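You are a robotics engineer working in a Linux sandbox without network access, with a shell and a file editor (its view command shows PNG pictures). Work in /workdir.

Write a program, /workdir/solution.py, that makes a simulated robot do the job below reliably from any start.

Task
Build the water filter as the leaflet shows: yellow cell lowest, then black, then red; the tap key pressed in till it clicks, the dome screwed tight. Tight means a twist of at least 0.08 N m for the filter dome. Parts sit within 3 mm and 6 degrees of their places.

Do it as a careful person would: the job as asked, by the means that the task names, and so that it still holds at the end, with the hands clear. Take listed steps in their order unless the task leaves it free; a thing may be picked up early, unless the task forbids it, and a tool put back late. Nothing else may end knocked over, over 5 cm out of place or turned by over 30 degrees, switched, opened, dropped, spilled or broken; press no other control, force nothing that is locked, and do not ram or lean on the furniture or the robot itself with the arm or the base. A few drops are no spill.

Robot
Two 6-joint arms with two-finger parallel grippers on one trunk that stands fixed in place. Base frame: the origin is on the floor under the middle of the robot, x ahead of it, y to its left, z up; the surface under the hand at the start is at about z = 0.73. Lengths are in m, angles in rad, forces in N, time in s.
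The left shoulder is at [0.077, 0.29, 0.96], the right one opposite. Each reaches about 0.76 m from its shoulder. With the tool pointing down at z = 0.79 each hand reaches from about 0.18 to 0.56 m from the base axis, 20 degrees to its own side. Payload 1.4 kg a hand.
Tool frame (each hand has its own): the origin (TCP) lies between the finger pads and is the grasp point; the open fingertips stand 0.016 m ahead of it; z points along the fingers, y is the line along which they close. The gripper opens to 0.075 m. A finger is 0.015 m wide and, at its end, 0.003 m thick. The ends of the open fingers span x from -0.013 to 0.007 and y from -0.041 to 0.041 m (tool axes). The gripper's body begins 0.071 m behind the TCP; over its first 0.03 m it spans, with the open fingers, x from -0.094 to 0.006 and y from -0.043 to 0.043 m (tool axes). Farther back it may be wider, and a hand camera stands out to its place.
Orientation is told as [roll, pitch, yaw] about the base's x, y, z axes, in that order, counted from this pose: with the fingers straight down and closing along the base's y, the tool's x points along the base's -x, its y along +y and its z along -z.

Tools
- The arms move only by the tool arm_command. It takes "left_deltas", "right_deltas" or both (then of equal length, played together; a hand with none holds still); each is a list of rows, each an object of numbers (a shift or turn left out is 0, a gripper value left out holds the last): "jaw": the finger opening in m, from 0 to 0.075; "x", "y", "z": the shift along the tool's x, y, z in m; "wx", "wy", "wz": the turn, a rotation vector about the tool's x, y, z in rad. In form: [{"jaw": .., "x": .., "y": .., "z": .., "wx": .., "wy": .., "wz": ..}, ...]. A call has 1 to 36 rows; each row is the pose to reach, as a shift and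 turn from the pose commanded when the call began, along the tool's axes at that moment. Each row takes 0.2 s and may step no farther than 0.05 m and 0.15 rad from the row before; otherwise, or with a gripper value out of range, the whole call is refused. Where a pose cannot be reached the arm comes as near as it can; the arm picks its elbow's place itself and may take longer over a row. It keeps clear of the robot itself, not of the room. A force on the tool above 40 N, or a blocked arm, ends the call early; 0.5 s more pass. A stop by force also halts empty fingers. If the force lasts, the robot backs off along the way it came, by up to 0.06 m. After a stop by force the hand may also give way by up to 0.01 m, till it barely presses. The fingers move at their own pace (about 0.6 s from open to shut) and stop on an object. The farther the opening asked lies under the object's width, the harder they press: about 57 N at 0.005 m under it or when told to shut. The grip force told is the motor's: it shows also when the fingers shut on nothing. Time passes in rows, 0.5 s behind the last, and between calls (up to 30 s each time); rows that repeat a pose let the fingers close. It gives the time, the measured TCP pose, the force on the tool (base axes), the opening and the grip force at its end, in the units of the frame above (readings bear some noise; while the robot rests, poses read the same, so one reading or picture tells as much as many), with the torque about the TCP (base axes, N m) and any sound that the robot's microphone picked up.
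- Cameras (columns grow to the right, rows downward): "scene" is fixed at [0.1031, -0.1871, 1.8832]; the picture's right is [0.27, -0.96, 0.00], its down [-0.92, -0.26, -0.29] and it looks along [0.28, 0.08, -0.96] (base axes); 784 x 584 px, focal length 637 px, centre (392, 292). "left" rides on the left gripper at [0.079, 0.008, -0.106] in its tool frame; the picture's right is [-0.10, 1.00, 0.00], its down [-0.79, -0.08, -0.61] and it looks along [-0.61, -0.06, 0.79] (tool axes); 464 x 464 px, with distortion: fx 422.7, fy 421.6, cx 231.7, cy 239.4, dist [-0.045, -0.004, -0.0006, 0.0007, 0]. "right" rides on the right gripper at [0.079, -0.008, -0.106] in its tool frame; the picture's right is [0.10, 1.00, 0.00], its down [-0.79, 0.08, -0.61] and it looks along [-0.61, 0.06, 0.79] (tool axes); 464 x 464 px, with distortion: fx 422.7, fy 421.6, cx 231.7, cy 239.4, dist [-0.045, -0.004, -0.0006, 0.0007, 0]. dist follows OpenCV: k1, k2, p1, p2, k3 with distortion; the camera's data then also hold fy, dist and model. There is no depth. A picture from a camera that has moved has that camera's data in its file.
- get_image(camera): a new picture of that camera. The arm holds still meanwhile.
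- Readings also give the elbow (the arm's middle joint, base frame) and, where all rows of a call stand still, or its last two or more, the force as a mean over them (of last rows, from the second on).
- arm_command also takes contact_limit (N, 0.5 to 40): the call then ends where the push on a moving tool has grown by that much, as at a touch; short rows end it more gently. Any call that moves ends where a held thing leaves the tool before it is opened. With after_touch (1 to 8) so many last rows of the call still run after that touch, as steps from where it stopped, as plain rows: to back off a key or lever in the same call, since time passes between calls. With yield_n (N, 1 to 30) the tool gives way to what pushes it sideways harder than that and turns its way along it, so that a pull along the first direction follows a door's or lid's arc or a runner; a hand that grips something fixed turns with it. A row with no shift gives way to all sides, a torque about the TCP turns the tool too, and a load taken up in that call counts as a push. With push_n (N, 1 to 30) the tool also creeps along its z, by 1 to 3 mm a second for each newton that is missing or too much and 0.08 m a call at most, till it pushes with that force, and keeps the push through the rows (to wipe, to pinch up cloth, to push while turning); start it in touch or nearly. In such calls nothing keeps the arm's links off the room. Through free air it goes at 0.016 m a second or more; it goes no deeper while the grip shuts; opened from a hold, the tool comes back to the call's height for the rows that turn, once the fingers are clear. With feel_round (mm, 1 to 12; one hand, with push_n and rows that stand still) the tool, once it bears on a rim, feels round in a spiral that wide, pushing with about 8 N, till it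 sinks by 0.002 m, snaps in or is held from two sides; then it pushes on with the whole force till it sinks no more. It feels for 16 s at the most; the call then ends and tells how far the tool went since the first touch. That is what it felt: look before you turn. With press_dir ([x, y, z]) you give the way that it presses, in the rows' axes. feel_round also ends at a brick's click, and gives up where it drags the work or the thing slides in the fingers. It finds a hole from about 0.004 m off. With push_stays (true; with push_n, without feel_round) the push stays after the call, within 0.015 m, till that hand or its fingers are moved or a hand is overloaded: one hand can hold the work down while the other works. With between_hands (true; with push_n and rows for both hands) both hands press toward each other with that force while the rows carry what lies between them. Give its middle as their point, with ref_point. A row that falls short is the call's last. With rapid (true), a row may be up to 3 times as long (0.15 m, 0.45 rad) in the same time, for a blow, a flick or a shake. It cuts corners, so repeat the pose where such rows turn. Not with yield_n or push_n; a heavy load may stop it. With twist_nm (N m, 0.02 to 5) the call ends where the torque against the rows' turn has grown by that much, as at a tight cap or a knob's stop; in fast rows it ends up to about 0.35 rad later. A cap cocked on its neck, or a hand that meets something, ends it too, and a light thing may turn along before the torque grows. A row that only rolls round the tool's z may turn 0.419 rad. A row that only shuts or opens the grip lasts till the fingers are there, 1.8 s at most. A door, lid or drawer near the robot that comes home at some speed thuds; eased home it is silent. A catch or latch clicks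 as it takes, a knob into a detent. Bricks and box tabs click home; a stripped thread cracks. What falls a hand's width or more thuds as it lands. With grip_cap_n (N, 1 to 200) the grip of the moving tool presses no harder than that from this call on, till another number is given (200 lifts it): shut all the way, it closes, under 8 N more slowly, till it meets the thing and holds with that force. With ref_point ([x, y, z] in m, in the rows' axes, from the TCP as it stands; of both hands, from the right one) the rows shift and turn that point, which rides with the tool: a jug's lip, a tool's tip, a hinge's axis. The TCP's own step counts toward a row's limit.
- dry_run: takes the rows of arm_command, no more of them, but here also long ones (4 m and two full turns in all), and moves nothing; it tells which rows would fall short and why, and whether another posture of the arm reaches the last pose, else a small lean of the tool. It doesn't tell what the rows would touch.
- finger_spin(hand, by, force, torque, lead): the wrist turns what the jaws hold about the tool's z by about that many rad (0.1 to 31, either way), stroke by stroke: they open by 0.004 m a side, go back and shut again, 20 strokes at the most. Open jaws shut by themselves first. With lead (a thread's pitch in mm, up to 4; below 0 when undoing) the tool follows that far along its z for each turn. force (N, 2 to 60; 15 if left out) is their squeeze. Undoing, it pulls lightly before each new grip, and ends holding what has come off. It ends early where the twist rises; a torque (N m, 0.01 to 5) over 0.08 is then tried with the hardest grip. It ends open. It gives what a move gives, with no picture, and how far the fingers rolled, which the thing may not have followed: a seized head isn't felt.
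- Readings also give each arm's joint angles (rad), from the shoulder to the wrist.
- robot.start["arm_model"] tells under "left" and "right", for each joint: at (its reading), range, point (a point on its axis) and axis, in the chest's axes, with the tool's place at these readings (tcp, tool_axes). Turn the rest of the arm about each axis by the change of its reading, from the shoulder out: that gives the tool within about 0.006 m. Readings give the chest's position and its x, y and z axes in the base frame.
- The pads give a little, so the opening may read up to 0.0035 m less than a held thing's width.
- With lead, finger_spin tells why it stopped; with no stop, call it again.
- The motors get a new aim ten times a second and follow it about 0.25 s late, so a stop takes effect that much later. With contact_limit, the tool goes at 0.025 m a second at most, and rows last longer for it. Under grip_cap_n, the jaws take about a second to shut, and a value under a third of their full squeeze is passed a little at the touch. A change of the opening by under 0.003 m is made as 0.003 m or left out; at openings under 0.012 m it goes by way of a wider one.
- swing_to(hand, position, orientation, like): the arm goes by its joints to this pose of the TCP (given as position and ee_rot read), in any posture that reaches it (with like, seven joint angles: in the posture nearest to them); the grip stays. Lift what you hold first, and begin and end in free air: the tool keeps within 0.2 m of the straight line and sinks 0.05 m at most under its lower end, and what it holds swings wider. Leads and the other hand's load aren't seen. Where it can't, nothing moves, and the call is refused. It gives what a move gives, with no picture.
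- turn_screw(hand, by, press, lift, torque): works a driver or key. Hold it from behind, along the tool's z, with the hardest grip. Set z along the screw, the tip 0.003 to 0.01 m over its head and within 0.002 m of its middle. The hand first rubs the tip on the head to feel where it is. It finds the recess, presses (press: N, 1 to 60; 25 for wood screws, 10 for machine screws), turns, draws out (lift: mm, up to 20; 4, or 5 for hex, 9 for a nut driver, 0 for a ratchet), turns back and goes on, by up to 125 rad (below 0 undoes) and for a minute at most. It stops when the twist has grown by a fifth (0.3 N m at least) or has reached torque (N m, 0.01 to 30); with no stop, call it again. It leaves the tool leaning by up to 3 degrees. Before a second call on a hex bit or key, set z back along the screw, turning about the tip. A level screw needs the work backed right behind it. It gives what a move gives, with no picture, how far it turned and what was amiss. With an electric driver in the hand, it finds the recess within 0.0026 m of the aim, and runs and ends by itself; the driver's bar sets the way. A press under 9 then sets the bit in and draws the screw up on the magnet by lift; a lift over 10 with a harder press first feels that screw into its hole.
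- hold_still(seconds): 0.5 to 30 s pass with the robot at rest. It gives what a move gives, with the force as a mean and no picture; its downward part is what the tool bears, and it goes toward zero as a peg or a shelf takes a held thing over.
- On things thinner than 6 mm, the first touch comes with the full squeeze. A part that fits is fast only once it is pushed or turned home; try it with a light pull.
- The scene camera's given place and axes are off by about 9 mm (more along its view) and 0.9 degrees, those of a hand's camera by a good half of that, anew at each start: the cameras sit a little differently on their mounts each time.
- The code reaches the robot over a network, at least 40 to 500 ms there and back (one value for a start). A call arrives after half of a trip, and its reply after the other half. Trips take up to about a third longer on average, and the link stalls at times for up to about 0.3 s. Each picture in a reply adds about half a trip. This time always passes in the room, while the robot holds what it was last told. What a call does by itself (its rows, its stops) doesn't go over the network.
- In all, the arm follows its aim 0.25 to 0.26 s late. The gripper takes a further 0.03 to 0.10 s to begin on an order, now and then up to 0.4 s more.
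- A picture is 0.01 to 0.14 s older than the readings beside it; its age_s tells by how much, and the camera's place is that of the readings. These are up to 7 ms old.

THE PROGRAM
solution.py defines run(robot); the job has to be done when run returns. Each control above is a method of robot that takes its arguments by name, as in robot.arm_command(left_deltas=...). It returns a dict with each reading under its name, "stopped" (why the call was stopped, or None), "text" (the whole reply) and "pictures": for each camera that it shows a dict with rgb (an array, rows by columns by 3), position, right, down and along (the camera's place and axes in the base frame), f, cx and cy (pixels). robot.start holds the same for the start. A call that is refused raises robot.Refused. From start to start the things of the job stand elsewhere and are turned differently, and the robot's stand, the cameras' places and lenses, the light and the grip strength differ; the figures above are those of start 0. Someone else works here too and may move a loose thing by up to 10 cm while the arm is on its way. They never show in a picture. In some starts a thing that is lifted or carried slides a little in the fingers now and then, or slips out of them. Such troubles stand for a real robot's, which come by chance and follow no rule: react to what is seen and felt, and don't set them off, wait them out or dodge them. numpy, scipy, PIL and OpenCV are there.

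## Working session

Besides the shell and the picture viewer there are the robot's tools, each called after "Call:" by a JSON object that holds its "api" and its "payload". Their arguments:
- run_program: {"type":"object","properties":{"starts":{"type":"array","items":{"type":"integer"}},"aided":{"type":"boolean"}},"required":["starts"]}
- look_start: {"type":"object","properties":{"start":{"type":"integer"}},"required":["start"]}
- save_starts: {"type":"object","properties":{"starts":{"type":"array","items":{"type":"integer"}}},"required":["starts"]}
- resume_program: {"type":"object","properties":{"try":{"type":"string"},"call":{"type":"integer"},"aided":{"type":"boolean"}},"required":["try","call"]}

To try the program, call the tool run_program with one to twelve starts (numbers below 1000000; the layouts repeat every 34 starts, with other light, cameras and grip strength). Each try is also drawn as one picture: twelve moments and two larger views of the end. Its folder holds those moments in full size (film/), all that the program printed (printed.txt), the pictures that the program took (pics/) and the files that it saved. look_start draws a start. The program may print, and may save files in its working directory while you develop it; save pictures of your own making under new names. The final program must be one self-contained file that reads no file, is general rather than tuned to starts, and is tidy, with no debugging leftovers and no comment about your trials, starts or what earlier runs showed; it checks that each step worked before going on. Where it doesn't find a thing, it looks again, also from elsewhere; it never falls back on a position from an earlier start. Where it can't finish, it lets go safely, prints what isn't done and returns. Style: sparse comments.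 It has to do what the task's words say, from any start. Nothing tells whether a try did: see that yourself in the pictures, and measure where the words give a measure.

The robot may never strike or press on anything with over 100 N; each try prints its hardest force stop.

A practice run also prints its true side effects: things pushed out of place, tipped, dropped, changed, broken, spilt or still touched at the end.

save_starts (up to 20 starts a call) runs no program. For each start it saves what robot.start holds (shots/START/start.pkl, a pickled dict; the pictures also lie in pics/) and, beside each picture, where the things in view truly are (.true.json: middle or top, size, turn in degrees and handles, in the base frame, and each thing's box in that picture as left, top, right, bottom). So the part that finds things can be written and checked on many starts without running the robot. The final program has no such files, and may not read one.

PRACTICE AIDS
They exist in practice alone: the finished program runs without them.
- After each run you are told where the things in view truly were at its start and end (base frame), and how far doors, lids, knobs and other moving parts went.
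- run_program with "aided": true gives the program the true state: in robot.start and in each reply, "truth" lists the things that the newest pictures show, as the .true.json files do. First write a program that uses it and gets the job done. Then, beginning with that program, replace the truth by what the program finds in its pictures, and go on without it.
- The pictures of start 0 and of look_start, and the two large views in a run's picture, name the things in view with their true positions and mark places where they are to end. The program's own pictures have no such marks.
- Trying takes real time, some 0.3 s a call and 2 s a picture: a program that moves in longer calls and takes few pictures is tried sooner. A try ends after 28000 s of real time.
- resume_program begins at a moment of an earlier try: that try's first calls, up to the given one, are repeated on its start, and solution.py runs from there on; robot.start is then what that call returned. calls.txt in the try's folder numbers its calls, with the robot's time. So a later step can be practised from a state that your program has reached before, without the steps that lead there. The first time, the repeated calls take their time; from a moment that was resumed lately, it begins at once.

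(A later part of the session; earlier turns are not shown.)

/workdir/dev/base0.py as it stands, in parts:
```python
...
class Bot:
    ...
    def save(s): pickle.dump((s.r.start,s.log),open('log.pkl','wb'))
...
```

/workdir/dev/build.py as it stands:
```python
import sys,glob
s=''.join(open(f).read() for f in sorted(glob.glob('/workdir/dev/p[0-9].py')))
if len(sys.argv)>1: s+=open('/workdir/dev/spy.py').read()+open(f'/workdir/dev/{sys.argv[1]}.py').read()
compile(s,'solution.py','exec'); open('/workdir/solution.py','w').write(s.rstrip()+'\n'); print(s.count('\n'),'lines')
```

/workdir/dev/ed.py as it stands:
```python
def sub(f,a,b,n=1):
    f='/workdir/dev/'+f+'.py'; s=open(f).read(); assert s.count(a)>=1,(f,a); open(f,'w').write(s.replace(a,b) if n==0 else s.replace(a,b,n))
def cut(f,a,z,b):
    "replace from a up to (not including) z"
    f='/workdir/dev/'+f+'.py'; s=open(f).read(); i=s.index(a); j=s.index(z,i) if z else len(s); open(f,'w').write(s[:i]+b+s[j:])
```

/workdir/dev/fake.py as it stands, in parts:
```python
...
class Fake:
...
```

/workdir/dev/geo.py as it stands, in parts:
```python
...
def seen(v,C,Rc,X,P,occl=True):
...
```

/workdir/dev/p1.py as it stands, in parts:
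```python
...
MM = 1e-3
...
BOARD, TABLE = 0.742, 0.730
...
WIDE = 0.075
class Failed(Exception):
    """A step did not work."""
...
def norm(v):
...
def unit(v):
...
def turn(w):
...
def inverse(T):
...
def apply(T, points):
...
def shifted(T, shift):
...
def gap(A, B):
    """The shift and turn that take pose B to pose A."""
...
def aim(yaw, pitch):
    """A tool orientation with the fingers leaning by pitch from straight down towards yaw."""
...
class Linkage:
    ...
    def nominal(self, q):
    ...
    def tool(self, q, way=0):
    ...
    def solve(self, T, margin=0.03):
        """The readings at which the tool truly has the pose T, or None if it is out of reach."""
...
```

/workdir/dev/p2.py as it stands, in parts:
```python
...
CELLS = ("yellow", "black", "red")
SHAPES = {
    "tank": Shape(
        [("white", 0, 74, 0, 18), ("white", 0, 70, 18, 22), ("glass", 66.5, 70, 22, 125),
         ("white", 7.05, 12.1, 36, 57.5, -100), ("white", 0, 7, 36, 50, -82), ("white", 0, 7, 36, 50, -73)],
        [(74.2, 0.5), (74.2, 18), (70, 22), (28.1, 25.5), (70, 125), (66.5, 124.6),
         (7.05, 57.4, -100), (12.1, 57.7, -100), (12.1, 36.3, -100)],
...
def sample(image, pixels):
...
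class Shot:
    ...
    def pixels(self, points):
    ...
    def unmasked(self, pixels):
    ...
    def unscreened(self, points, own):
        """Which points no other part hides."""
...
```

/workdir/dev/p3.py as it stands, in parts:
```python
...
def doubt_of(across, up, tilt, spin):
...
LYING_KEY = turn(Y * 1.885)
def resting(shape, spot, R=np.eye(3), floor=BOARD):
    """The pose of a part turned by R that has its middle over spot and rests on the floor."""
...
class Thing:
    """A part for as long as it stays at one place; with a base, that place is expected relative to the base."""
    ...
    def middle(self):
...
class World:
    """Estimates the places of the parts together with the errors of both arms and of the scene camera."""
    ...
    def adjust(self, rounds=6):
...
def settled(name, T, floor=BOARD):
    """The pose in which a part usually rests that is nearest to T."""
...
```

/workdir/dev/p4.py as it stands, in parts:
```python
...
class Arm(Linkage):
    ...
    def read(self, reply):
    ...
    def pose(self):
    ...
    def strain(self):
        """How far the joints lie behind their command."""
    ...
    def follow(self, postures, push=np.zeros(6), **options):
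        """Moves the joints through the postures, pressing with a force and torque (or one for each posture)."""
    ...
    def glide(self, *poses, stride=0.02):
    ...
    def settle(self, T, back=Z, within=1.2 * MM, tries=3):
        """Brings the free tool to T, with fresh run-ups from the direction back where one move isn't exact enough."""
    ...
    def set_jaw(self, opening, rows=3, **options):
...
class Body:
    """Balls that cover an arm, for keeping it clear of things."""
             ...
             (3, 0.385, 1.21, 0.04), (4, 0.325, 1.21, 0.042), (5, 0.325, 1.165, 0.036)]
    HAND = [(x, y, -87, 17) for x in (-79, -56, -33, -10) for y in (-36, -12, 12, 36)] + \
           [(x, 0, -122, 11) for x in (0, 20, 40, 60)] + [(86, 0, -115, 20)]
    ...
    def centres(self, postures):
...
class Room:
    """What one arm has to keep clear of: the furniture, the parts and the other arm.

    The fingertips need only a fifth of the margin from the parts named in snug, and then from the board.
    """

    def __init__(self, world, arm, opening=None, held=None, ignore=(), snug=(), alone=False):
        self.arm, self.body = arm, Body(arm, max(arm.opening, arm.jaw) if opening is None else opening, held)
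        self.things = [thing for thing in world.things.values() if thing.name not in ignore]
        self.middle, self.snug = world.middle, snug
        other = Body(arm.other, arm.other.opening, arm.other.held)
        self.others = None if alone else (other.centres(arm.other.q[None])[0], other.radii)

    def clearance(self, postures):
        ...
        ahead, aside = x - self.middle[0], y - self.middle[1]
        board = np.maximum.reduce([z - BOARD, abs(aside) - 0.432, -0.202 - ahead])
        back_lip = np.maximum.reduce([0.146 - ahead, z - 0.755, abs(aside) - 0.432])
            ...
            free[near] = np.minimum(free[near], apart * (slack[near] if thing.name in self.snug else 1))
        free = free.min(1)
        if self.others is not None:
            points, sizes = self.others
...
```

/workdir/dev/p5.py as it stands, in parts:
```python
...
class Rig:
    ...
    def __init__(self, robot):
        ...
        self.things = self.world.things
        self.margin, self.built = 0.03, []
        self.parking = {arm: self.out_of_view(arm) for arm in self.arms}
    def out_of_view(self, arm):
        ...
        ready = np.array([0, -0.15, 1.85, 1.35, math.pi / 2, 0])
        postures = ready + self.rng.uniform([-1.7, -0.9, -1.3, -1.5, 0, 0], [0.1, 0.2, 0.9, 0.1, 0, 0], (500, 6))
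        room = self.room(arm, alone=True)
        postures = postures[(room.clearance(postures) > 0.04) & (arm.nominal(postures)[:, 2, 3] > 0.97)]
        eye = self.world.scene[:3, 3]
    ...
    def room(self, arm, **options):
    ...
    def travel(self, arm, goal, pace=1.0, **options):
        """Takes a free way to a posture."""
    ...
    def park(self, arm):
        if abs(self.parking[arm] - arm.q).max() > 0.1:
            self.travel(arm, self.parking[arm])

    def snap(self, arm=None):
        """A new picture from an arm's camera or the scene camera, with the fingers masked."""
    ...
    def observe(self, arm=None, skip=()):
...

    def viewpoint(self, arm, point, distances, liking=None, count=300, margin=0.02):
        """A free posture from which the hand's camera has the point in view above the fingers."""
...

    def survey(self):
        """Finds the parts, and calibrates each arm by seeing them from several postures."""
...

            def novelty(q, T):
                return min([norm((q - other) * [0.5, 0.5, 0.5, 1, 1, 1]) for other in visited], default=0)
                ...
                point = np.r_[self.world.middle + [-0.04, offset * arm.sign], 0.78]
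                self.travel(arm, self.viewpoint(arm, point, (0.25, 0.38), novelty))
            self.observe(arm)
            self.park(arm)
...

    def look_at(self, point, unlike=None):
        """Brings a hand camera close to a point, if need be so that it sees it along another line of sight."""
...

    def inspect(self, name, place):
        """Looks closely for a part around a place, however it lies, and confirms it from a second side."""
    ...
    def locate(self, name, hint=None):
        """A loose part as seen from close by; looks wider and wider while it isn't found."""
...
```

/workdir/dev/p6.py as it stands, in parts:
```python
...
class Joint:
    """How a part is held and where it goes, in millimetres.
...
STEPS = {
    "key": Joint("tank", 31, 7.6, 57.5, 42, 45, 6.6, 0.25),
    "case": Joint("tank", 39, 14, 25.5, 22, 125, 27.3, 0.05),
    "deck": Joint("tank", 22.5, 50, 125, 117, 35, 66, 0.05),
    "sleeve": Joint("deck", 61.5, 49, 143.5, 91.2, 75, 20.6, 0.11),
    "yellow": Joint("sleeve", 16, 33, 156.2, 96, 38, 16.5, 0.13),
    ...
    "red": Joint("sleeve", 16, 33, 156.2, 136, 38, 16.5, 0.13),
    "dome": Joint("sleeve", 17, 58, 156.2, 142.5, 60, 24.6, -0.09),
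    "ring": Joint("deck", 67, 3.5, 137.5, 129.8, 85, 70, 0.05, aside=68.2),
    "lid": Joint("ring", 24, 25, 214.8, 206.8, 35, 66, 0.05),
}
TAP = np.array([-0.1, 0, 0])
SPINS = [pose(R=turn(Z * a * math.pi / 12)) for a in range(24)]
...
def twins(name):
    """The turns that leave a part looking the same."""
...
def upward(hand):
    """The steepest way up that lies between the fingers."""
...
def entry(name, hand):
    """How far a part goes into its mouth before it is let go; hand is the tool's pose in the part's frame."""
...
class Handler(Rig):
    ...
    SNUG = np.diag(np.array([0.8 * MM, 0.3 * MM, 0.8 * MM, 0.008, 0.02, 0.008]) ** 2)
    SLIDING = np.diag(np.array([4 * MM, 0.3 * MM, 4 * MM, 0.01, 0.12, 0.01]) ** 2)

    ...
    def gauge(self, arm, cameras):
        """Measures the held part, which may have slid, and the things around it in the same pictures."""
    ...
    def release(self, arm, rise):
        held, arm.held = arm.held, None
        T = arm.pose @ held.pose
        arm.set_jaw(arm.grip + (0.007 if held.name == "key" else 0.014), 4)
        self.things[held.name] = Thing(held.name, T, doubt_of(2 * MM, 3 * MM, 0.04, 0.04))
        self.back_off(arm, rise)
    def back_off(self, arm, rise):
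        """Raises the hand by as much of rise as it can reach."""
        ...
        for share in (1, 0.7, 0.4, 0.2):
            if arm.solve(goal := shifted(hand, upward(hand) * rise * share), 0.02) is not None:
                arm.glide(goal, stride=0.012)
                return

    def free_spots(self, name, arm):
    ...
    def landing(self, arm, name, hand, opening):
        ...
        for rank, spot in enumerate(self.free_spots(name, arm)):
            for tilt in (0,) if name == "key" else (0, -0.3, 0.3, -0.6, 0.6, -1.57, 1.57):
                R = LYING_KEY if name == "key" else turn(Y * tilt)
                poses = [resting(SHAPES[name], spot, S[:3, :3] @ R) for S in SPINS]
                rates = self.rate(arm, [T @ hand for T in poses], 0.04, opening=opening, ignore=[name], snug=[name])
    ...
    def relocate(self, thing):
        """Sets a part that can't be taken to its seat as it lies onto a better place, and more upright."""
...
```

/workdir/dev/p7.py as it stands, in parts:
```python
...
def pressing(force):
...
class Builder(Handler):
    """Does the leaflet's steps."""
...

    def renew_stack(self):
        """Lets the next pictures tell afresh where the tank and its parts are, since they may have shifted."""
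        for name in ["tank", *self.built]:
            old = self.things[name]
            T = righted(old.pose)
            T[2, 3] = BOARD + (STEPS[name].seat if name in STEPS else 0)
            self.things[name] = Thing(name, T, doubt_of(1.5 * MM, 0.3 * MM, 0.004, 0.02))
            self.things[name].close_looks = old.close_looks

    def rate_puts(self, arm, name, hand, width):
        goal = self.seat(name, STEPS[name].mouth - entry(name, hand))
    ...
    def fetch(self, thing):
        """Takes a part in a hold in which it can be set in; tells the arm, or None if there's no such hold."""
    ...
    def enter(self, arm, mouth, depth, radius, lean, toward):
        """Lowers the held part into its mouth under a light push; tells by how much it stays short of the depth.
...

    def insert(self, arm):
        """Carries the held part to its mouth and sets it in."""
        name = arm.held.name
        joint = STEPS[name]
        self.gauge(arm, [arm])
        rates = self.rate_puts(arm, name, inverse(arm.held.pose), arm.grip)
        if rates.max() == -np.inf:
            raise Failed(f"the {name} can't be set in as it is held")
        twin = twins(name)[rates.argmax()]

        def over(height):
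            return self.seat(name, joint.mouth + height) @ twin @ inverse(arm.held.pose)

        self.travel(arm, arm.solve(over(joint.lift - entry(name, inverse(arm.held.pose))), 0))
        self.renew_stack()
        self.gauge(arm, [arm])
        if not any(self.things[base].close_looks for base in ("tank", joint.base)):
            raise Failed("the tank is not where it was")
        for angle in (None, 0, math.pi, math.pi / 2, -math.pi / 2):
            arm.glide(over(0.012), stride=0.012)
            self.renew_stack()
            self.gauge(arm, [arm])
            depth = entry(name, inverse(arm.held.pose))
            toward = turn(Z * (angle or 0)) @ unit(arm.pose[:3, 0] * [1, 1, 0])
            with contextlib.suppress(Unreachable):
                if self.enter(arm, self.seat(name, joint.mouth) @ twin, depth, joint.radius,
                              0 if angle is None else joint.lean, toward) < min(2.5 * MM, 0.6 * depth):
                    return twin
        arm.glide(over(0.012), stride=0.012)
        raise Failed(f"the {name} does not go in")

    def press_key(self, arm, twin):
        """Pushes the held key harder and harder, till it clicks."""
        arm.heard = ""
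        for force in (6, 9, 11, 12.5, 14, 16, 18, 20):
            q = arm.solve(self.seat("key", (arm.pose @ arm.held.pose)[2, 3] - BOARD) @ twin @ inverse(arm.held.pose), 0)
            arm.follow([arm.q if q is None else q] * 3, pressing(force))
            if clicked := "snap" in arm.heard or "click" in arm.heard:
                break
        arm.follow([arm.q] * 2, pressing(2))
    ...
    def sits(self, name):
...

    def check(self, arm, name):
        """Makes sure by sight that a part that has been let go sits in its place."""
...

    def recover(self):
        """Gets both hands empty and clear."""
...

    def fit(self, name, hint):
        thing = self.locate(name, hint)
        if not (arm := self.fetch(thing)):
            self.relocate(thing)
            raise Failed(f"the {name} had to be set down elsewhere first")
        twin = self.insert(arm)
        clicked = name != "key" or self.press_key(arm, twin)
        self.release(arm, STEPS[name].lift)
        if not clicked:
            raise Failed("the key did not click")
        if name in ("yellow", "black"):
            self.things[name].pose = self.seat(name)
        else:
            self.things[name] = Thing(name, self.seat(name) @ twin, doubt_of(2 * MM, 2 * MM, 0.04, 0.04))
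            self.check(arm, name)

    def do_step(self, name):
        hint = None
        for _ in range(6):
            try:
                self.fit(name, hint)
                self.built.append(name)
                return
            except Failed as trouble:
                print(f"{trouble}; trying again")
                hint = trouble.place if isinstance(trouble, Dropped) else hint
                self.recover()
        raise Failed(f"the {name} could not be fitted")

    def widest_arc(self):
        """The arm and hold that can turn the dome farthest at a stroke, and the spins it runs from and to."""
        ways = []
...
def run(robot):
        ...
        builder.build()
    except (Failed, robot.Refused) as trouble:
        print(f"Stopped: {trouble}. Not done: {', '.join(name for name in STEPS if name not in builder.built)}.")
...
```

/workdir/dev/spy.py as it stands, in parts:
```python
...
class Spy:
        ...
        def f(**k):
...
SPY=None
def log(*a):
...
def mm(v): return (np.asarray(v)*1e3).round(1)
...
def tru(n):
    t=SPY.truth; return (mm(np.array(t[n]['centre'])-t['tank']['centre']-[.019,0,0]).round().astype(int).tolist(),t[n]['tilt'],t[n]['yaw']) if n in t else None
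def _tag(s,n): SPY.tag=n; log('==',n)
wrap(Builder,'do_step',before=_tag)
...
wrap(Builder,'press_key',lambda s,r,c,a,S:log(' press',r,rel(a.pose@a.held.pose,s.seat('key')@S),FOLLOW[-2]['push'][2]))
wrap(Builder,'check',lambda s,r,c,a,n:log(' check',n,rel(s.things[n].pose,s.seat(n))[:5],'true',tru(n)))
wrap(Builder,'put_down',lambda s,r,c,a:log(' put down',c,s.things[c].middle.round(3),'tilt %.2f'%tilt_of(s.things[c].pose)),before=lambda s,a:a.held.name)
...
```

View /workdir/tmp/s.png

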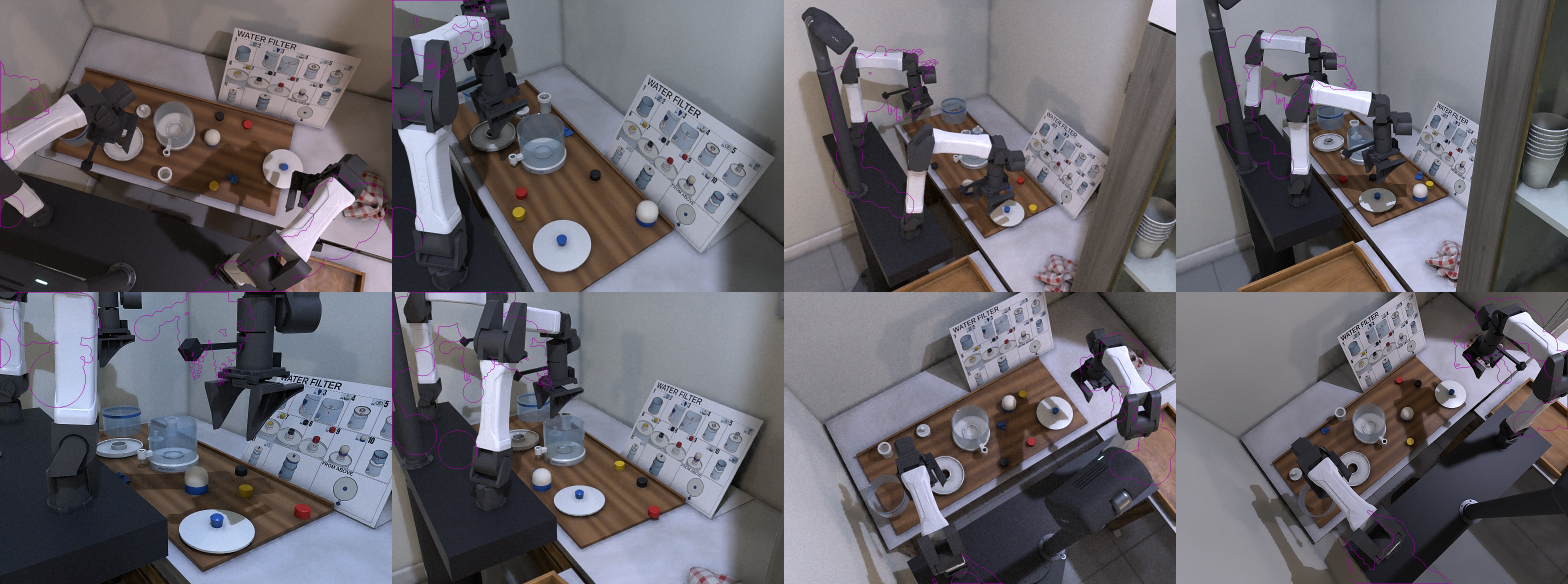

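```bash
cd /workdir; cat > tmp/e.py <<'E'
exec(open('/workdir/dev/ed.py').read())
sub('p5','[-1.7, -0.9, -1.3, -1.5, 0, 0]','[-0.9, -0.9, -0.8, -0.8, 0, 0]')
sub('p5','(arm.nominal(postures)[:, 2, 3] > 0.97)]','(abs(arm.nominal(postures)[:, 2, 3] - 1.13) < 0.16)]')
cut('p5','    def look_at(','    def inspect(','''    def look_at(self, point, unlike=None, steep=0.8):
        """Brings a free hand's camera close to a point, if need be so that it sees it along another line of sight."""
        def liking(q, T):
            sight = unit(point - apply(T, arm.camera_rest[:3, 3]))
            return 4 * min(-sight[2] - steep, 0) + (0 if unlike is None else 4 * min(norm(sight - unlike), 0.7))

        for arm in sorted((a for a in self.arms if not a.held), key=lambda a: -a.sign * point[1]):
            with contextlib.suppress(Failed):
                self.park(arm.other)
                arm.jaw = WIDE
                self.travel(arm, self.viewpoint(arm, point, (0.19, 0.28), liking, 500))
                return arm
        raise Failed("no place to look from")

    def watch(self, arm, point):
        """Brings the free arm's camera to where it sees a point from the side, past the other arm."""
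        body = Body(arm.other, arm.other.opening)
        balls = body.centres(arm.other.q[None])[0][~body.tips]

        def liking(q, T):
            eye = apply(T, arm.camera_rest[:3, 3])
            past = (cdist(np.linspace(eye, point, 12), balls) - body.radii[~body.tips]).min()
            return 40 * min(past, 0.05) - 3 * abs(unit(eye - point)[2] - 0.45)

        arm.jaw = WIDE
        self.travel(arm, self.viewpoint(arm, point, (0.26, 0.34), liking, 900, 0.045))

''')
sub('p6','"dome": Joint("sleeve",','"dome": Joint("deck",')
sub('p6','Joint("ring", 24, 25,','Joint("ring", 30, 25,')
sub('p6','[4 * MM, 0.3 * MM, 4 * MM, 0.01, 0.12, 0.01]','[4 * MM, 0.3 * MM, 4 * MM, 0.015, 0.12, 0.015]')
sub('p6','''            if arm.solve(goal := shifted(hand, upward(hand) * rise * share), 0.02) is not None:
                arm.glide(goal, stride=0.012)
                return
''','''            with contextlib.suppress(Unreachable):
                arm.glide(shifted(hand, upward(hand) * rise * share), stride=0.012)
                return
''')
sub('p6','''            for tilt in (0,) if name == "key" else (0, -0.3, 0.3, -0.6, 0.6, -1.57, 1.57):
                R = LYING_KEY if name == "key" else turn(Y * tilt)
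''','''            for tilt in 0, -0.3, 0.3, -0.6, 0.6, -1.57, 1.57:
                R = turn(Y * tilt) @ (LYING_KEY if name == "key" else np.eye(3))
''')
cut('p7','    def renew_stack','    def rate_puts','''    def renew_stack(self):
        """Lets the next pictures tell afresh where the tank and its parts are, since they may have shifted."""
        tank = self.things["tank"] = Thing("tank", resting(SHAPES["tank"], *self.footing()), doubt_of(2 * MM, 0.3 * MM, 0.004, 0.02))
        for name in self.built:
            self.things[name] = Thing(name, self.seat(name), doubt_of(0.6 * MM, 0.3 * MM, 0.004, 0.05), tank)
        self.world.adjust(1)

'''.replace('''        tank = self.things["tank"] = Thing("tank", resting(SHAPES["tank"], *self.footing()), doubt_of(2 * MM, 0.3 * MM, 0.004, 0.02))
''','''        T = settled("tank", self.things["tank"].pose)
        tank = self.things["tank"] = Thing("tank", T, doubt_of(2 * MM, 0.3 * MM, 0.004, 0.02))
'''))
cut('p7','    def insert(self, arm):','    def press_key','''    def insert(self, arm):
        """Carries the held part to its mouth and sets it in."""
        name = arm.held.name
        joint = STEPS[name]
        self.gauge(arm, [None, arm] if name in WATCHED else [arm])
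        rates = self.rate_puts(arm, name, inverse(arm.held.pose), arm.grip)
        if rates.max() == -np.inf:
            raise Failed(f"the {name} can't be set in as it is held")
        twin, cameras = twins(name)[rates.argmax()], [arm]

        def over(height):
            return self.seat(name, joint.mouth + height) @ twin @ inverse(arm.held.pose)

        def measure(watched):
            if watched and len(cameras) == 1:
                with contextlib.suppress(Failed):
                    self.watch(arm.other, self.seat(name, joint.mouth)[:3, 3])
                    cameras.insert(0, arm.other)
            self.renew_stack()
            self.gauge(arm, cameras)

        self.park(arm.other)
        self.travel(arm, arm.solve(over(joint.lift - entry(name, inverse(arm.held.pose))), 0))
        measure(name in WATCHED)
        if not any(self.things[base].close_looks for base in ("tank", *self.built)):
            raise Failed("the tank is not where it was")
        for angle in (None, 0, math.pi, math.pi / 2, -math.pi / 2):
            arm.glide(over(0.012), stride=0.012)
            measure(bool(angle))
            depth = entry(name, inverse(arm.held.pose))
            toward = turn(Z * (angle or 0)) @ unit(arm.pose[:3, 0] * [1, 1, 0])
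            with contextlib.suppress(Unreachable):
                if self.enter(arm, self.seat(name, joint.mouth) @ twin, depth, joint.radius,
                              0 if angle is None else joint.lean, toward) < min(3 * MM, 0.6 * depth):
                    return twin
        arm.glide(over(0.012), stride=0.012)
        raise Failed(f"the {name} does not go in")

''')
cut('p7','    def check(self, arm, name):','    def recover','''    def check(self, name, cameras):
        """Tells by sight whether a part that was let go at its seat sits there. If not, it is noted where it is seen."""
        seat = self.seat(name, max(STEPS[name].seat, STEPS[name].mouth - 0.02 if name in CELLS else 0))
        for camera in [*cameras, None, None]:
            self.renew_stack()
            part = self.things[name] = Thing(name, seat, doubt_of(2 * MM, 3 * MM, 0.04, 0.06))
            shot = self.observe(camera or self.look_at(part.middle, steep=0.9 if name in SUNK else 0.7))[0]
            if self.sits(name) if part.close_looks else name in SUNK and self.shows_in_sleeve(shot, name):
                return True
        if not part.close_looks:
            del self.things[name]
        return False

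    def shows_in_sleeve(self, shot, name):
        shape = SHAPES[name]
        top = apply(self.seat(name), np.array([[x, y, 20] for x in range(-10, 11, 2) for y in range(-10, 11, 2)]) * MM)
        top = top[shot.unscreened(top, shape) & shot.unmasked(shot.pixels(top))]
        return len(top) > 10 and sample(shot.colours[shape.colours[0]], shot.pixels(top)[None]).mean() > 0.4

''')
cut('p7','    def fit(self, name, hint):','    def widest_arc','''    def fit(self, name, hint):
        if not (arm := next((a for a in self.arms if a.held), None)):
            if hint is not None and norm((hint - self.seat(name)[:3, 3])[:2]) < 0.09 and self.check(name, []):
                return
            thing = self.locate(name, hint)
            if not (arm := self.fetch(thing)):
                thing.close_looks = 0
                self.relocate(thing)
                raise Failed(f"the {name} had to be set down elsewhere first")
        twin = self.insert(arm)
        clicked = name != "key" or self.press_key(arm, twin)
        self.release(arm, STEPS[name].lift)
        if not (self.check(name, [arm.other if name in WATCHED else arm]) and clicked):
            raise Failed(f"the {name} does not sit right")

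    def do_step(self, name):
        self.let_go_at = None
        for _ in range(8):
            try:
                self.fit(name, self.let_go_at)
                self.built.append(name)
                self.renew_stack()
                return
            except Failed as trouble:
                print(f"{trouble}; trying again")
                if isinstance(trouble, Dropped):
                    self.let_go_at = trouble.place
                self.recover()
        raise Failed(f"the {name} could not be fitted")

''')
sub('p6','''        T = arm.pose @ held.pose
        arm.set_jaw(arm.grip''','''        T = arm.pose @ held.pose
        self.let_go_at = T[:3, 3]
        arm.set_jaw(arm.grip''')
sub('p6','''TAP = np''','''SUNK = ("yellow", "black")
WATCHED = ("ring", "lid")
TAP = np''')
sub('p5','self.margin, self.built = 0.03, []','self.margin, self.built, self.let_go_at = 0.03, [], None')
sub('p7','except (Failed, robot.Refused) as trouble','except Failed as trouble')
sub('spy',"wrap(Builder,'check',lambda s,r,c,a,n:log(' check',n,rel(s.things[n].pose,s.seat(n))[:5],'true',tru(n)))","wrap(Builder,'check',lambda s,r,c,n,cs:log(' check',n,r,n in s.things and rel(s.things[n].pose,s.seat(n))[:5],'true',tru(n)))")
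sub('spy',"def _tag(s,n): SPY.tag=n; log('==',n)","""def save(s,n):
    r=s.robot; s.robot=s.left.robot=s.right.robot=None; import copyreg,io
    class P(pickle.Pickler):
        def persistent_id(_,o): return o.__name__ if isinstance(o,type) and globals().get(o.__name__) is o and o.__name__ in('Builder','Arm','World','Thing','View','Shape') else None
    with open(f'state_{n}.pkl','wb') as f: P(f).dump(s)
    s.robot=s.left.robot=s.right.robot=r
def load(f,robot):
    class U(pickle.Unpickler):
        def persistent_load(_,i): return globals()[i]
    s=U(f).load(); s.robot=s.left.robot=s.right.robot=robot
    for t in list(s.things.values())+[x[0] for v in s.world.views for x in v.sightings if x[0]]: t.shape=SHAPES[t.name]
    return s
def _tag(s,n): SPY.tag=n; log('==',n); save(s,n)""")
E
python tmp/e.py; grep -n "def settled" -A5 dev/p3.py
```

```text
258:def settled(name, T, floor=BOARD):
259-    """The pose in which a part usually rests that is nearest to T."""
260-    R = turn(Z * math.atan2(T[1, 2], T[0, 2])) @ LYING_KEY if name == "key" else righted(T)[:3, :3]
261-    return resting(SHAPES[name], apply(T, SHAPES[name].middle), R, floor)
262-
263-
```

```bash
cd /workdir; cat > tmp/e.py <<'E'
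exec(open('/workdir/dev/ed.py').read())
sub('p7','''        clicked = name != "key" or self.press_key(arm, twin)
        self.release(arm, STEPS[name].lift)
        if not (self.check(name, [arm.other if name in WATCHED else arm]) and clicked):
''','''        clicked = name == "key" and self.press_key(arm, twin)
        self.release(arm, STEPS[name].lift)
        if not (self.check(name, [arm.other if name in WATCHED and arm.other.watching else arm]) or clicked):
'''.replace(" and arm.other.watching",""))
E
python tmp/e.py; cat > dev/x6.py <<'E'
def tighten(self):
    robot=self.robot; robot.tag='screw'; log('== screw'); save(self,'screw')
    arm,hold,a0,a1=self.widest_arc(); F=float(np.random.default_rng(int(robot.start['right_position'][0]*1e4)).choice([3,7])); log(arm.side,'pitch %.2f arc %.0f F %.0f'%(hold.awkward/.6,math.degrees(a0-a1),F))
    self.park(arm.other); D=self.seat('dome')
    at=lambda a:D@pose(R=turn(Z*a))@hold.hand
    arm.jaw=WIDE; self.travel(arm,arm.solve(shifted(at(a0),.06*Z),0)); self.renew_stack(); self.observe(arm); D[:3,3]=self.things['dome'].pose[:3,3]
    def yaws(): return np.array([robot.truth[n]['yaw'] for n in('dome','sleeve','deck','tank')])
    y0=yaws(); last=[y0,np.zeros(4)]
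    def tell(w):
        self.snap(arm); t=robot.truth; l=robot.log[-2]; last[1]=last[1]+(yaws()-last[0]+180)%360-180; last[0]=yaws()
        log(w,'z %.1f'%((arm.pose@inverse(hold.hand))[2,3]*1e3-742),'ft',l[arm.side+'_ft_torque'][2],l[arm.side+'_wrist_force'][2],'lag',mm(arm.strain()[3:]).round(),last[1],t['dome']['centre'][2],t['dome']['tilt'])
    def spin(): return a+gap(arm.pose,at(a))[5]
    tight=False; arm.heard=''
    for stroke in range(9):
        arm.settle(at(a0)); arm.set_jaw(0,5); a=a0; D[:3,3]=(arm.pose@inverse(hold.hand))[:3,3]; arm.offset[:]=0
        for A in np.array_split(np.arange(a0,a1,-.06)[1:],3):
            r=arm.follow([arm.solve(at(b),0) for b in A],pressing(F)); a=A[-1]; a=spin(); D[2,3]=(arm.pose@inverse(hold.hand))[2,3]
            tell('s%d a %.2f/%.2f'%(stroke,a0-a,a0-A[-1])); tight=bool(r) or abs(last[1][2])>25 or abs(last[1][3])>8 or 'crack' in arm.heard or abs(a-A[-1])>.2
            if tight: break
        arm.set_jaw(WIDE,4); tell('open')
        if tight: break
        arm.follow([arm.solve(at(b),0) for b in np.arange(a,a0,.12)])
    self.back_off(arm,.06)
    STEPS['dome'].seat=robot.truth['dome']['centre'][2]-BOARD-.0295
Builder.tighten=tighten
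run=spied(_run)
E
python dev/build.py x6; (cd tmp; timeout 300 python ../dev/fake.py 4 2>&1 | tail -5; tail -5 dev.txt)
```

```text
1954 lines
Stopped: no free way for the arm. Not done: key, case, deck, sleeve, yellow, black, red, dome, ring, lid.
cpu 40
[20 29s]   FAIL in survey : no free way for the arm @ ['survey:1250', 'travel:1186', 'route:1135']
```

```bash
cd /workdir; cat > tmp/a4.py <<'E'
exec(open('/workdir/dev/lib.py').read())
exec(open('/workdir/dev/fake.py').read().split("if __name__")[0].split('\n',2)[2])
r0=Room.route
def route(s,goal,margin,rng):
    t0=time.time()
    try: return r0(s,goal,margin,rng)
    except Failed:
        print(s.arm.side,s.arm.q,goal,s.arm.pose[:3,3],s.arm.tool(goal)[:3,3],margin,s.middle,time.time()-t0); print(s.clearance(np.linspace(s.arm.q,goal,15))*1e3); print({t.name:t.middle.round(2) for t in s.things}); raise
Room.route=route
World.discover=(lambda f:lambda s,sh,v,n: v.arm is None and f(s,sh,v,n))(World.discover)
Builder(Fake(4)).survey()
E
python tmp/a4.py 2>&1 | grep -v '^  '
```

```text
right [ 3.1361 -0.4955  1.764   3.0459  1.5725 -3.1339] [0.6151 0.2674 2.0904 0.9241 2.2775 1.6922] [ 0.1483 -0.3028  1.1851] [ 0.3313 -0.1978  0.8568] 0.03 [0.43 0.  ] 0.3363766670227051
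[  89.7179   68.9864    9.5999  -36.0327  -58.8706  -68.2252 -107.3413 -141.2182 -117.2172  -70.5921  -38.9658  -16.001   -10.9114    3.8342   48.4454]
{'red': array([ 0.61, -0.17,  0.75]), 'lid': array([ 0.46, -0.3 ,  0.76]), 'yellow': array([ 0.56, -0.34,  0.75]), 'case': array([0.62, 0.24, 0.77]), 'ring': array([0.58, 0.44, 0.78])}
Traceback (most recent call last):
Failed: no free way for the arm
```

```bash
cd /workdir; cat > tmp/e.py <<'E'
exec(open('/workdir/dev/ed.py').read())
sub('p4','''    The fingertips need only a fifth of the margin from the parts named in snug, and then from the board.
''','''    The fingertips need only a fifth of the margin from the parts named in snug, and then from the board.
    A wary arm also stays higher than the parts whose places aren't known.
''')
sub('p4','snug=(), alone=False):','snug=(), alone=False, wary=False):')
sub('p4','''        self.middle, self.snug = world.middle, snug
''','''        self.middle, self.snug = world.middle, snug
        known = [*world.things, *(a.held.name for a in world.arms if a.held)]
        self.level = BOARD + wary * max([shape.height for name, shape in SHAPES.items() if name not in known], default=0)
''')
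sub('p4','board = np.maximum.reduce([z - BOARD,','board = np.maximum.reduce([z - self.level,')
sub('p4','''        free = free.min(1)
        if self.others''','''        wrist_over_shoulder = norm(centres[:, Body.WRIST, :2] - self.arm.pivots[0, :2]) - 0.06
        free = np.minimum(free.min(1), wrist_over_shoulder)
        if self.others''')
sub('p4','''    HAND = [(x, y, -87''','''    WRIST = 9
    HAND = [(x, y, -87''')
sub('p5','''        postures = postures[(room.clearance(postures) > 0.04) & (abs(arm.nominal(postures)[:, 2, 3] - 1.13) < 0.16)]
''','''        x, _, z = room.body.centres(postures)[:, Body.WRIST].T
        postures = postures[(room.clearance(postures) > 0.04) & (x > 0.15) & (abs(z - 1.29) < 0.15)]
''')
cut('p5','    def viewpoint(','    def survey','''    def view(self, arm, point, distances, liking, count=500, margin=0.02):
        """Moves a free hand to the best-liked posture from which its camera sees the point beside the fingertips."""
        sight = unit(arm.camera_rest[:3, :3] @ [0, -0.2, 1])
        azimuth = math.atan2(point[1] - 0.3 * arm.sign, point[0] - 0.06)
        arm.jaw, options = WIDE, []
        for _ in range(count):
            R = aim(azimuth + self.rng.uniform(-1.5, 1.5), self.rng.uniform(-0.6, 0.8)) @ turn(X * self.rng.uniform(-0.3, 0.3))
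            T = pose(point - R @ (arm.camera_rest[:3, 3] + sight * self.rng.uniform(*distances)), R)
            if (q := arm.solve(T, 0.15)) is not None:
                options.append((liking(q, apply(T, arm.camera_rest[:3, 3])) - 0.3 * norm(q - arm.q), q))
        if options:
            free = self.room(arm, wary=True).clearance([q for _, q in options]) > max(self.margin + 0.005, margin)
            options = sorted(itertools.compress(options, free), key=lambda option: -option[0])
        for _, q in options[:12:4]:
            with contextlib.suppress(Failed):
                return self.travel(arm, q, wary=True)
        raise Failed("no place to look from")

''')
sub('p5','def novelty(q, T):','def novelty(q, eye):')
sub('p5','''                self.travel(arm, self.viewpoint(arm, point, (0.25, 0.38), novelty))
''','''                with contextlib.suppress(Failed):
                    self.view(arm, point, (0.25, 0.38), novelty, 300)
''')
sub('p5','''        def liking(q, T):
            sight = unit(point - apply(T, arm.camera_rest[:3, 3]))
''','''        def liking(q, eye):
            sight = unit(point - eye)
''')
sub('p5','''                arm.jaw = WIDE
                self.travel(arm, self.viewpoint(arm, point, (0.19, 0.28), liking, 500))
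''','''                self.view(arm, point, (0.19, 0.28), liking)
''')
sub('p5','''        def liking(q, T):
            eye = apply(T, arm.camera_rest[:3, 3])
''','''        def liking(q, eye):
''')
sub('p5','''        arm.jaw = WIDE
        self.travel(arm, self.viewpoint(arm, point, (0.26, 0.34), liking, 900, 0.045))
''','''        self.view(arm, point, (0.26, 0.34), liking, 900, 0.045)
''')
sub('p5','''            self.travel(arm, self.parking[arm])
''','''            self.travel(arm, self.parking[arm], wary=True)
''')
E
python tmp/e.py; python tmp/a4.py 2>&1 | tail -5; python tmp/a3.py | cut -c1-220; python dev/build.py x6
```

```text
0 [(array([-0.15, -0.5 ,  1.66,  1.35,  1.57,  0.  ]), array([0.26, 0.33, 1.12])), (array([-0.68, -0.27,  1.65,  1.07,  1.57,  0.  ]), array([ 0.29, -0.49,  1.1 ]))] 0.1
2 [(array([ 0.01, -0.22,  1.89,  1.31,  1.57,  0.  ]), array([0.27, 0.3 , 1.01])), (array([-0.07, -0.15,  1.12,  0.57,  1.57,  0.  ]), array([ 0.45, -0.33,  1.37]))] 0.1
4 [(array([ 0.01, -0.22,  1.89,  1.31,  1.57,  0.  ]), array([0.27, 0.3 , 1.01])), (array([-0.08, -0.43,  1.18,  0.84,  1.57,  0.  ]), array([ 0.33, -0.32,  1.37]))] 0.0
13 [(array([ 0.01, -0.22,  1.89,  1.31,  1.57,  0.  ]), array([0.27, 0.3 , 1.01])), (array([-0.04, -0.41,  1.38,  0.78,  1.57,  0.  ]), array([ 0.37, -0.31,  1.3 ]))] 0.0
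25 [(array([ 0.01, -0.22,  1.89,  1.31,  1.57,  0.  ]), array([0.27, 0.3 , 1.01])), (array([ 0.06, -0.17,  1.81,  1.33,  1.57,  0.  ]), array([ 0.28, -0.29,  1.02]))] 0.1
33 [(array([ 0.01, -0.22,  1.89,  1.31,  1.57,  0.  ]), array([0.27, 0.3 , 1.01])), (array([ 0.02, -0.61,  1.67,  1.28,  1.57,  0.  ]), array([ 0.26, -0.3 ,  1.15]))] 0.1
24 [(array([-0.43, -0.65,  2.26,  1.28,  1.57,  0.  ]), array([0.17, 0.35, 0.98])), (array([-0.2 , -0.35,  1.61,  1.28,  1.57,  0.  ]), array([ 0.3 , -0.35,  1.12]))] 0.1
26 [(array([-0.37, -0.7 ,  2.2 ,  1.26,  1.57,  0.  ]), array([0.19, 0.35, 1.  ])), (array([-0.08, -0.06,  1.62,  1.18,  1.57,  0.  ]), array([ 0.36, -0.32,  1.05]))] 0.0
1959 lines
```

Call:
{"api": "run_program", "payload": {"starts": [0,4,9,18], "aided": true}}

```text
start 0: the program ran to its end; ended at 490 s after 261 calls; force stops 0; side effects: none; picture: runs/012_start0/film.png
truly, at the start (base frame, m): mineral stone case middle [0.52, 0.14, 0.765], turned -90.0 degrees; filter deck middle [0.385, 0.175, 0.755], turned -90.0 degrees; cartridge sleeve middle [0.303, -0.02, 0.774], turned 49.0 degrees; sand cell middle [0.319, -0.194, 0.752], turned -147.0 degrees; charcoal cell middle [0.585, -0.145, 0.752], turned 146.0 degrees; resin cell middle [0.581, -0.255, 0.752], turned -18.0 degrees; tank ring middle [0.385, 0.363, 0.784], turned -84.0 degrees; tank lid middle [0.452, -0.419, 0.761], turned -134.0 degrees; tap key middle [0.365, -0.25, 0.752], turned -9.0 degrees; filter dome middle [0.489, -0.141, 0.771], turned 179.0 degrees; filter tank middle [0.461, 0.0, 0.804], turned -90.0 degrees; teak board middle [0.46, 0.0, 0.742], turned -90.0 degrees; red checked towel middle [0.424, -0.737, 0.751], its own corners [[0.417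, -0.645, 0.731], [0.355, -0.778, 0.731], [0.43, -0.826, 0.741], [0.454, -0.665, 0.731]], 25% lying open; wooden tray middle [-0.02, -0.615, 0.741], turned 0.0 degrees
truly, at the end (base frame, m): mineral stone case middle [0.48, 0.001, 0.787], turned -105.0 degrees; filter deck middle [0.512, 0.219, 0.755], turned -91.0 degrees; cartridge sleeve middle [0.303, -0.02, 0.774], turned 49.0 degrees; sand cell middle [0.319, -0.194, 0.752], turned -147.0 degrees; charcoal cell middle [0.585, -0.145, 0.752], turned 146.0 degrees; resin cell middle [0.581, -0.255, 0.752], turned -18.0 degrees; tank ring middle [0.385, 0.363, 0.784], turned -84.0 degrees; tank lid middle [0.452, -0.419, 0.761], turned -134.0 degrees; tap key middle [0.38, 0.0, 0.804], turned 89.0 degrees; filter dome middle [0.489, -0.141, 0.771], turned 179.0 degrees
the tank is not where it was; trying again
the tank is not where it was; trying again
the tank is not where it was; trying again
the tank is not where it was; trying again
the tank is not where it was; trying again
the tank is not where it was; trying again
the tank is not where it was; trying again
the tank is not where it was; trying again
Stopped: the deck could not be fitted. Not done: deck, sleeve, yellow, black, red, dome, ring, lid.
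cpu 135

start 4: the program ran to its end; ended at 607 s after 285 calls; force stops 0; side effects: none; picture: runs/012_start4/film.png
truly, at the start (base frame, m): mineral stone case middle [0.647, 0.216, 0.765], turned 102.0 degrees; filter deck middle [0.403, 0.282, 0.755], turned -32.0 degrees; cartridge sleeve middle [0.555, 0.178, 0.774], turned -93.0 degrees; sand cell middle [0.579, -0.36, 0.752], turned 97.0 degrees; charcoal cell middle [0.336, 0.09, 0.752], turned -169.0 degrees; resin cell middle [0.63, -0.197, 0.752], turned 22.0 degrees; tank ring middle [0.608, 0.411, 0.784], turned -109.0 degrees; tank lid middle [0.472, -0.323, 0.761], turned -93.0 degrees; tap key middle [0.557, -0.198, 0.752], turned 14.0 degrees; filter dome middle [0.397, -0.125, 0.771], turned -164.0 degrees; filter tank middle [0.511, 0.05, 0.804], turned -90.0 degrees; teak board middle [0.51, 0.05, 0.742], turned -90.0 degrees; wooden tray middle [0.03, -0.565, 0.741], turned 0.0 degrees; red checked towel middle [0.474, -0.687, 0.751], its own corners [[0.467, -0.595, 0.731], [0.405, -0.728, 0.731], [0.48, -0.776, 0.741], [0.504, -0.615, 0.731]], 25% lying open
truly, at the end (base frame, m): mineral stone case middle [0.53, 0.05, 0.787], turned 87.0 degrees; filter deck middle [0.401, 0.262, 0.755], turned -28.0 degrees; cartridge sleeve middle [0.555, 0.178, 0.774], turned -93.0 degrees; sand cell middle [0.579, -0.36, 0.752], turned 97.0 degrees; charcoal cell middle [0.336, 0.09, 0.752], turned -169.0 degrees; resin cell middle [0.63, -0.197, 0.752], turned 22.0 degrees; tank ring middle [0.608, 0.411, 0.784], turned -109.0 degrees; tank lid middle [0.472, -0.323, 0.761], turned -93.0 degrees; tap key middle [0.43, 0.05, 0.804], turned 91.0 degrees; filter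 dome middle [0.397, -0.125, 0.771], turned -164.0 degrees; filter tank middle [0.511, 0.05, 0.804], turned -90.0 degrees; teak board middle [0.51, 0.05, 0.742], turned -90.0 degrees
the case lies where it can't be taken; trying again
the deck is not where it was; trying again
the tank is not where it was; trying again
the tank is not where it was; trying again
the tank is not where it was; trying again
the tank is not where it was; trying again
the tank is not where it was; trying again
the tank is not where it was; trying again
the tank is not where it was; trying again
Stopped: the deck could not be fitted. Not done: deck, sleeve, yellow, black, red, dome, ring, lid.
cpu 230

start 9: the program ran to its end; ended at 765 s after 341 calls; force stops 0; side effects: none; picture: runs/012_start9/film.png
truly, at the start (base frame, m): mineral stone case middle [0.586, 0.165, 0.765], turned -117.0 degrees; filter deck middle [0.355, 0.222, 0.755], turned 23.0 degrees; cartridge sleeve middle [0.285, 0.059, 0.774], turned 100.0 degrees; sand cell middle [0.591, -0.38, 0.752], turned -19.0 degrees; charcoal cell middle [0.58, -0.131, 0.752], turned 73.0 degrees; resin cell middle [0.514, -0.443, 0.746], turned 22.0 degrees; tank ring middle [0.413, 0.409, 0.784], turned 85.0 degrees; tank lid middle [0.337, -0.304, 0.761], turned 120.0 degrees; tap key middle [0.447, -0.146, 0.752], turned -35.0 degrees; filter dome middle [0.562, -0.198, 0.771], turned 81.0 degrees; filter tank middle [0.461, 0.0, 0.804], turned -90.0 degrees; teak board middle [0.46, 0.0, 0.742], turned -90.0 degrees; red checked towel middle [0.424, -0.737, 0.751], its own corners [[0.417, -0.645, 0.731], [0.355, -0.778, 0.731], [0.43, -0.826, 0.741], [0.454, -0.665, 0.731]], 25% lying open
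truly, at the end (base frame, m): mineral stone case middle [0.479, 0.0, 0.787], turned -133.0 degrees; filter deck middle [0.357, 0.216, 0.755], turned 18.0 degrees; cartridge sleeve middle [0.285, 0.059, 0.774], turned 100.0 degrees; sand cell middle [0.591, -0.38, 0.752], turned -19.0 degrees; charcoal cell middle [0.58, -0.131, 0.752], turned 73.0 degrees; resin cell middle [0.514, -0.444, 0.746], turned 22.0 degrees; tank ring middle [0.413, 0.409, 0.784], turned 85.0 degrees; tank lid middle [0.337, -0.304, 0.761], turned 120.0 degrees; tap key middle [0.38, 0.0, 0.804], turned -90.0 degrees; filter dome middle [0.562, -0.198, 0.771], turned 81.0 degrees; red checked towel middle [0.424, -0.737, 0.751], its own corners [[0.417, -0.645, 0.731], [0.355, -0.778, 0.731], [0.43, -0.826, 0.741], [0.454, -0.665, 0.731]], 25% lying open; wooden tray middle [-0.02, -0.615, 0.741], turned 0.0 degrees
no free way for the arm; trying again
no free way for the arm; trying again
the tank is not where it was; trying again
the tank is not where it was; trying again
the tank is not where it was; trying again
the tank is not where it was; trying again
the tank is not where it was; trying again
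the tank is not where it was; trying again
the tank is not where it was; trying again
the deck slipped out of the fingers; trying again
Stopped: the deck could not be fitted. Not done: deck, sleeve, yellow, black, red, dome, ring, lid.
cpu 272

start 18: the program ran to its end; ended at 617 s after 270 calls; force stops 0; side effects: none; picture: runs/012_start18/film.png
truly, at the start (base frame, m): mineral stone case middle [0.485, -0.152, 0.765], turned 136.0 degrees; filter deck middle [0.439, 0.208, 0.755], turned -8.0 degrees; cartridge sleeve middle [0.65, 0.147, 0.774], turned 78.0 degrees; sand cell middle [0.373, -0.206, 0.752], turned 98.0 degrees; charcoal cell middle [0.386, -0.306, 0.752], turned -125.0 degrees; resin cell middle [0.577, -0.133, 0.752], turned 118.0 degrees; tank ring middle [0.469, 0.406, 0.784], turned -115.0 degrees; tank lid middle [0.51, -0.394, 0.761], turned 166.0 degrees; tap key middle [0.342, 0.067, 0.752], turned -26.0 degrees; filter dome middle [0.335, -0.086, 0.771], turned -113.0 degrees; filter tank middle [0.511, 0.0, 0.804], turned -90.0 degrees; teak board middle [0.51, 0.0, 0.742], turned -90.0 degrees; red checked towel middle [0.474, -0.737, 0.751], its own corners [[0.467, -0.645, 0.731], [0.405, -0.778, 0.731], [0.481, -0.826, 0.741], [0.504, -0.665, 0.731]], 25% lying open
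truly, at the end (base frame, m): mineral stone case middle [0.53, 0.0, 0.787], turned 152.0 degrees; filter deck middle [0.482, -0.205, 0.755], turned -136.0 degrees; cartridge sleeve middle [0.65, 0.147, 0.774], turned 78.0 degrees; sand cell middle [0.373, -0.206, 0.752], turned 98.0 degrees; charcoal cell middle [0.386, -0.306, 0.752], turned -125.0 degrees; resin cell middle [0.577, -0.133, 0.752], turned 118.0 degrees; tank ring middle [0.469, 0.406, 0.784], turned -115.0 degrees; tank lid middle [0.51, -0.394, 0.761], turned 166.0 degrees; tap key middle [0.43, 0.0, 0.804], turned 92.0 degrees; filter dome middle [0.335, -0.086, 0.771], turned -113.0 degrees
the tank is not where it was; trying again
the tank is not where it was; trying again
the tank is not where it was; trying again
the tank is not where it was; trying again
the tank is not where it was; trying again
the tank is not where it was; trying again
the tank is not where it was; trying again
the tank is not where it was; trying again
Stopped: the deck could not be fitted. Not done: deck, sleeve, yellow, black, red, dome, ring, lid.
cpu 230
```

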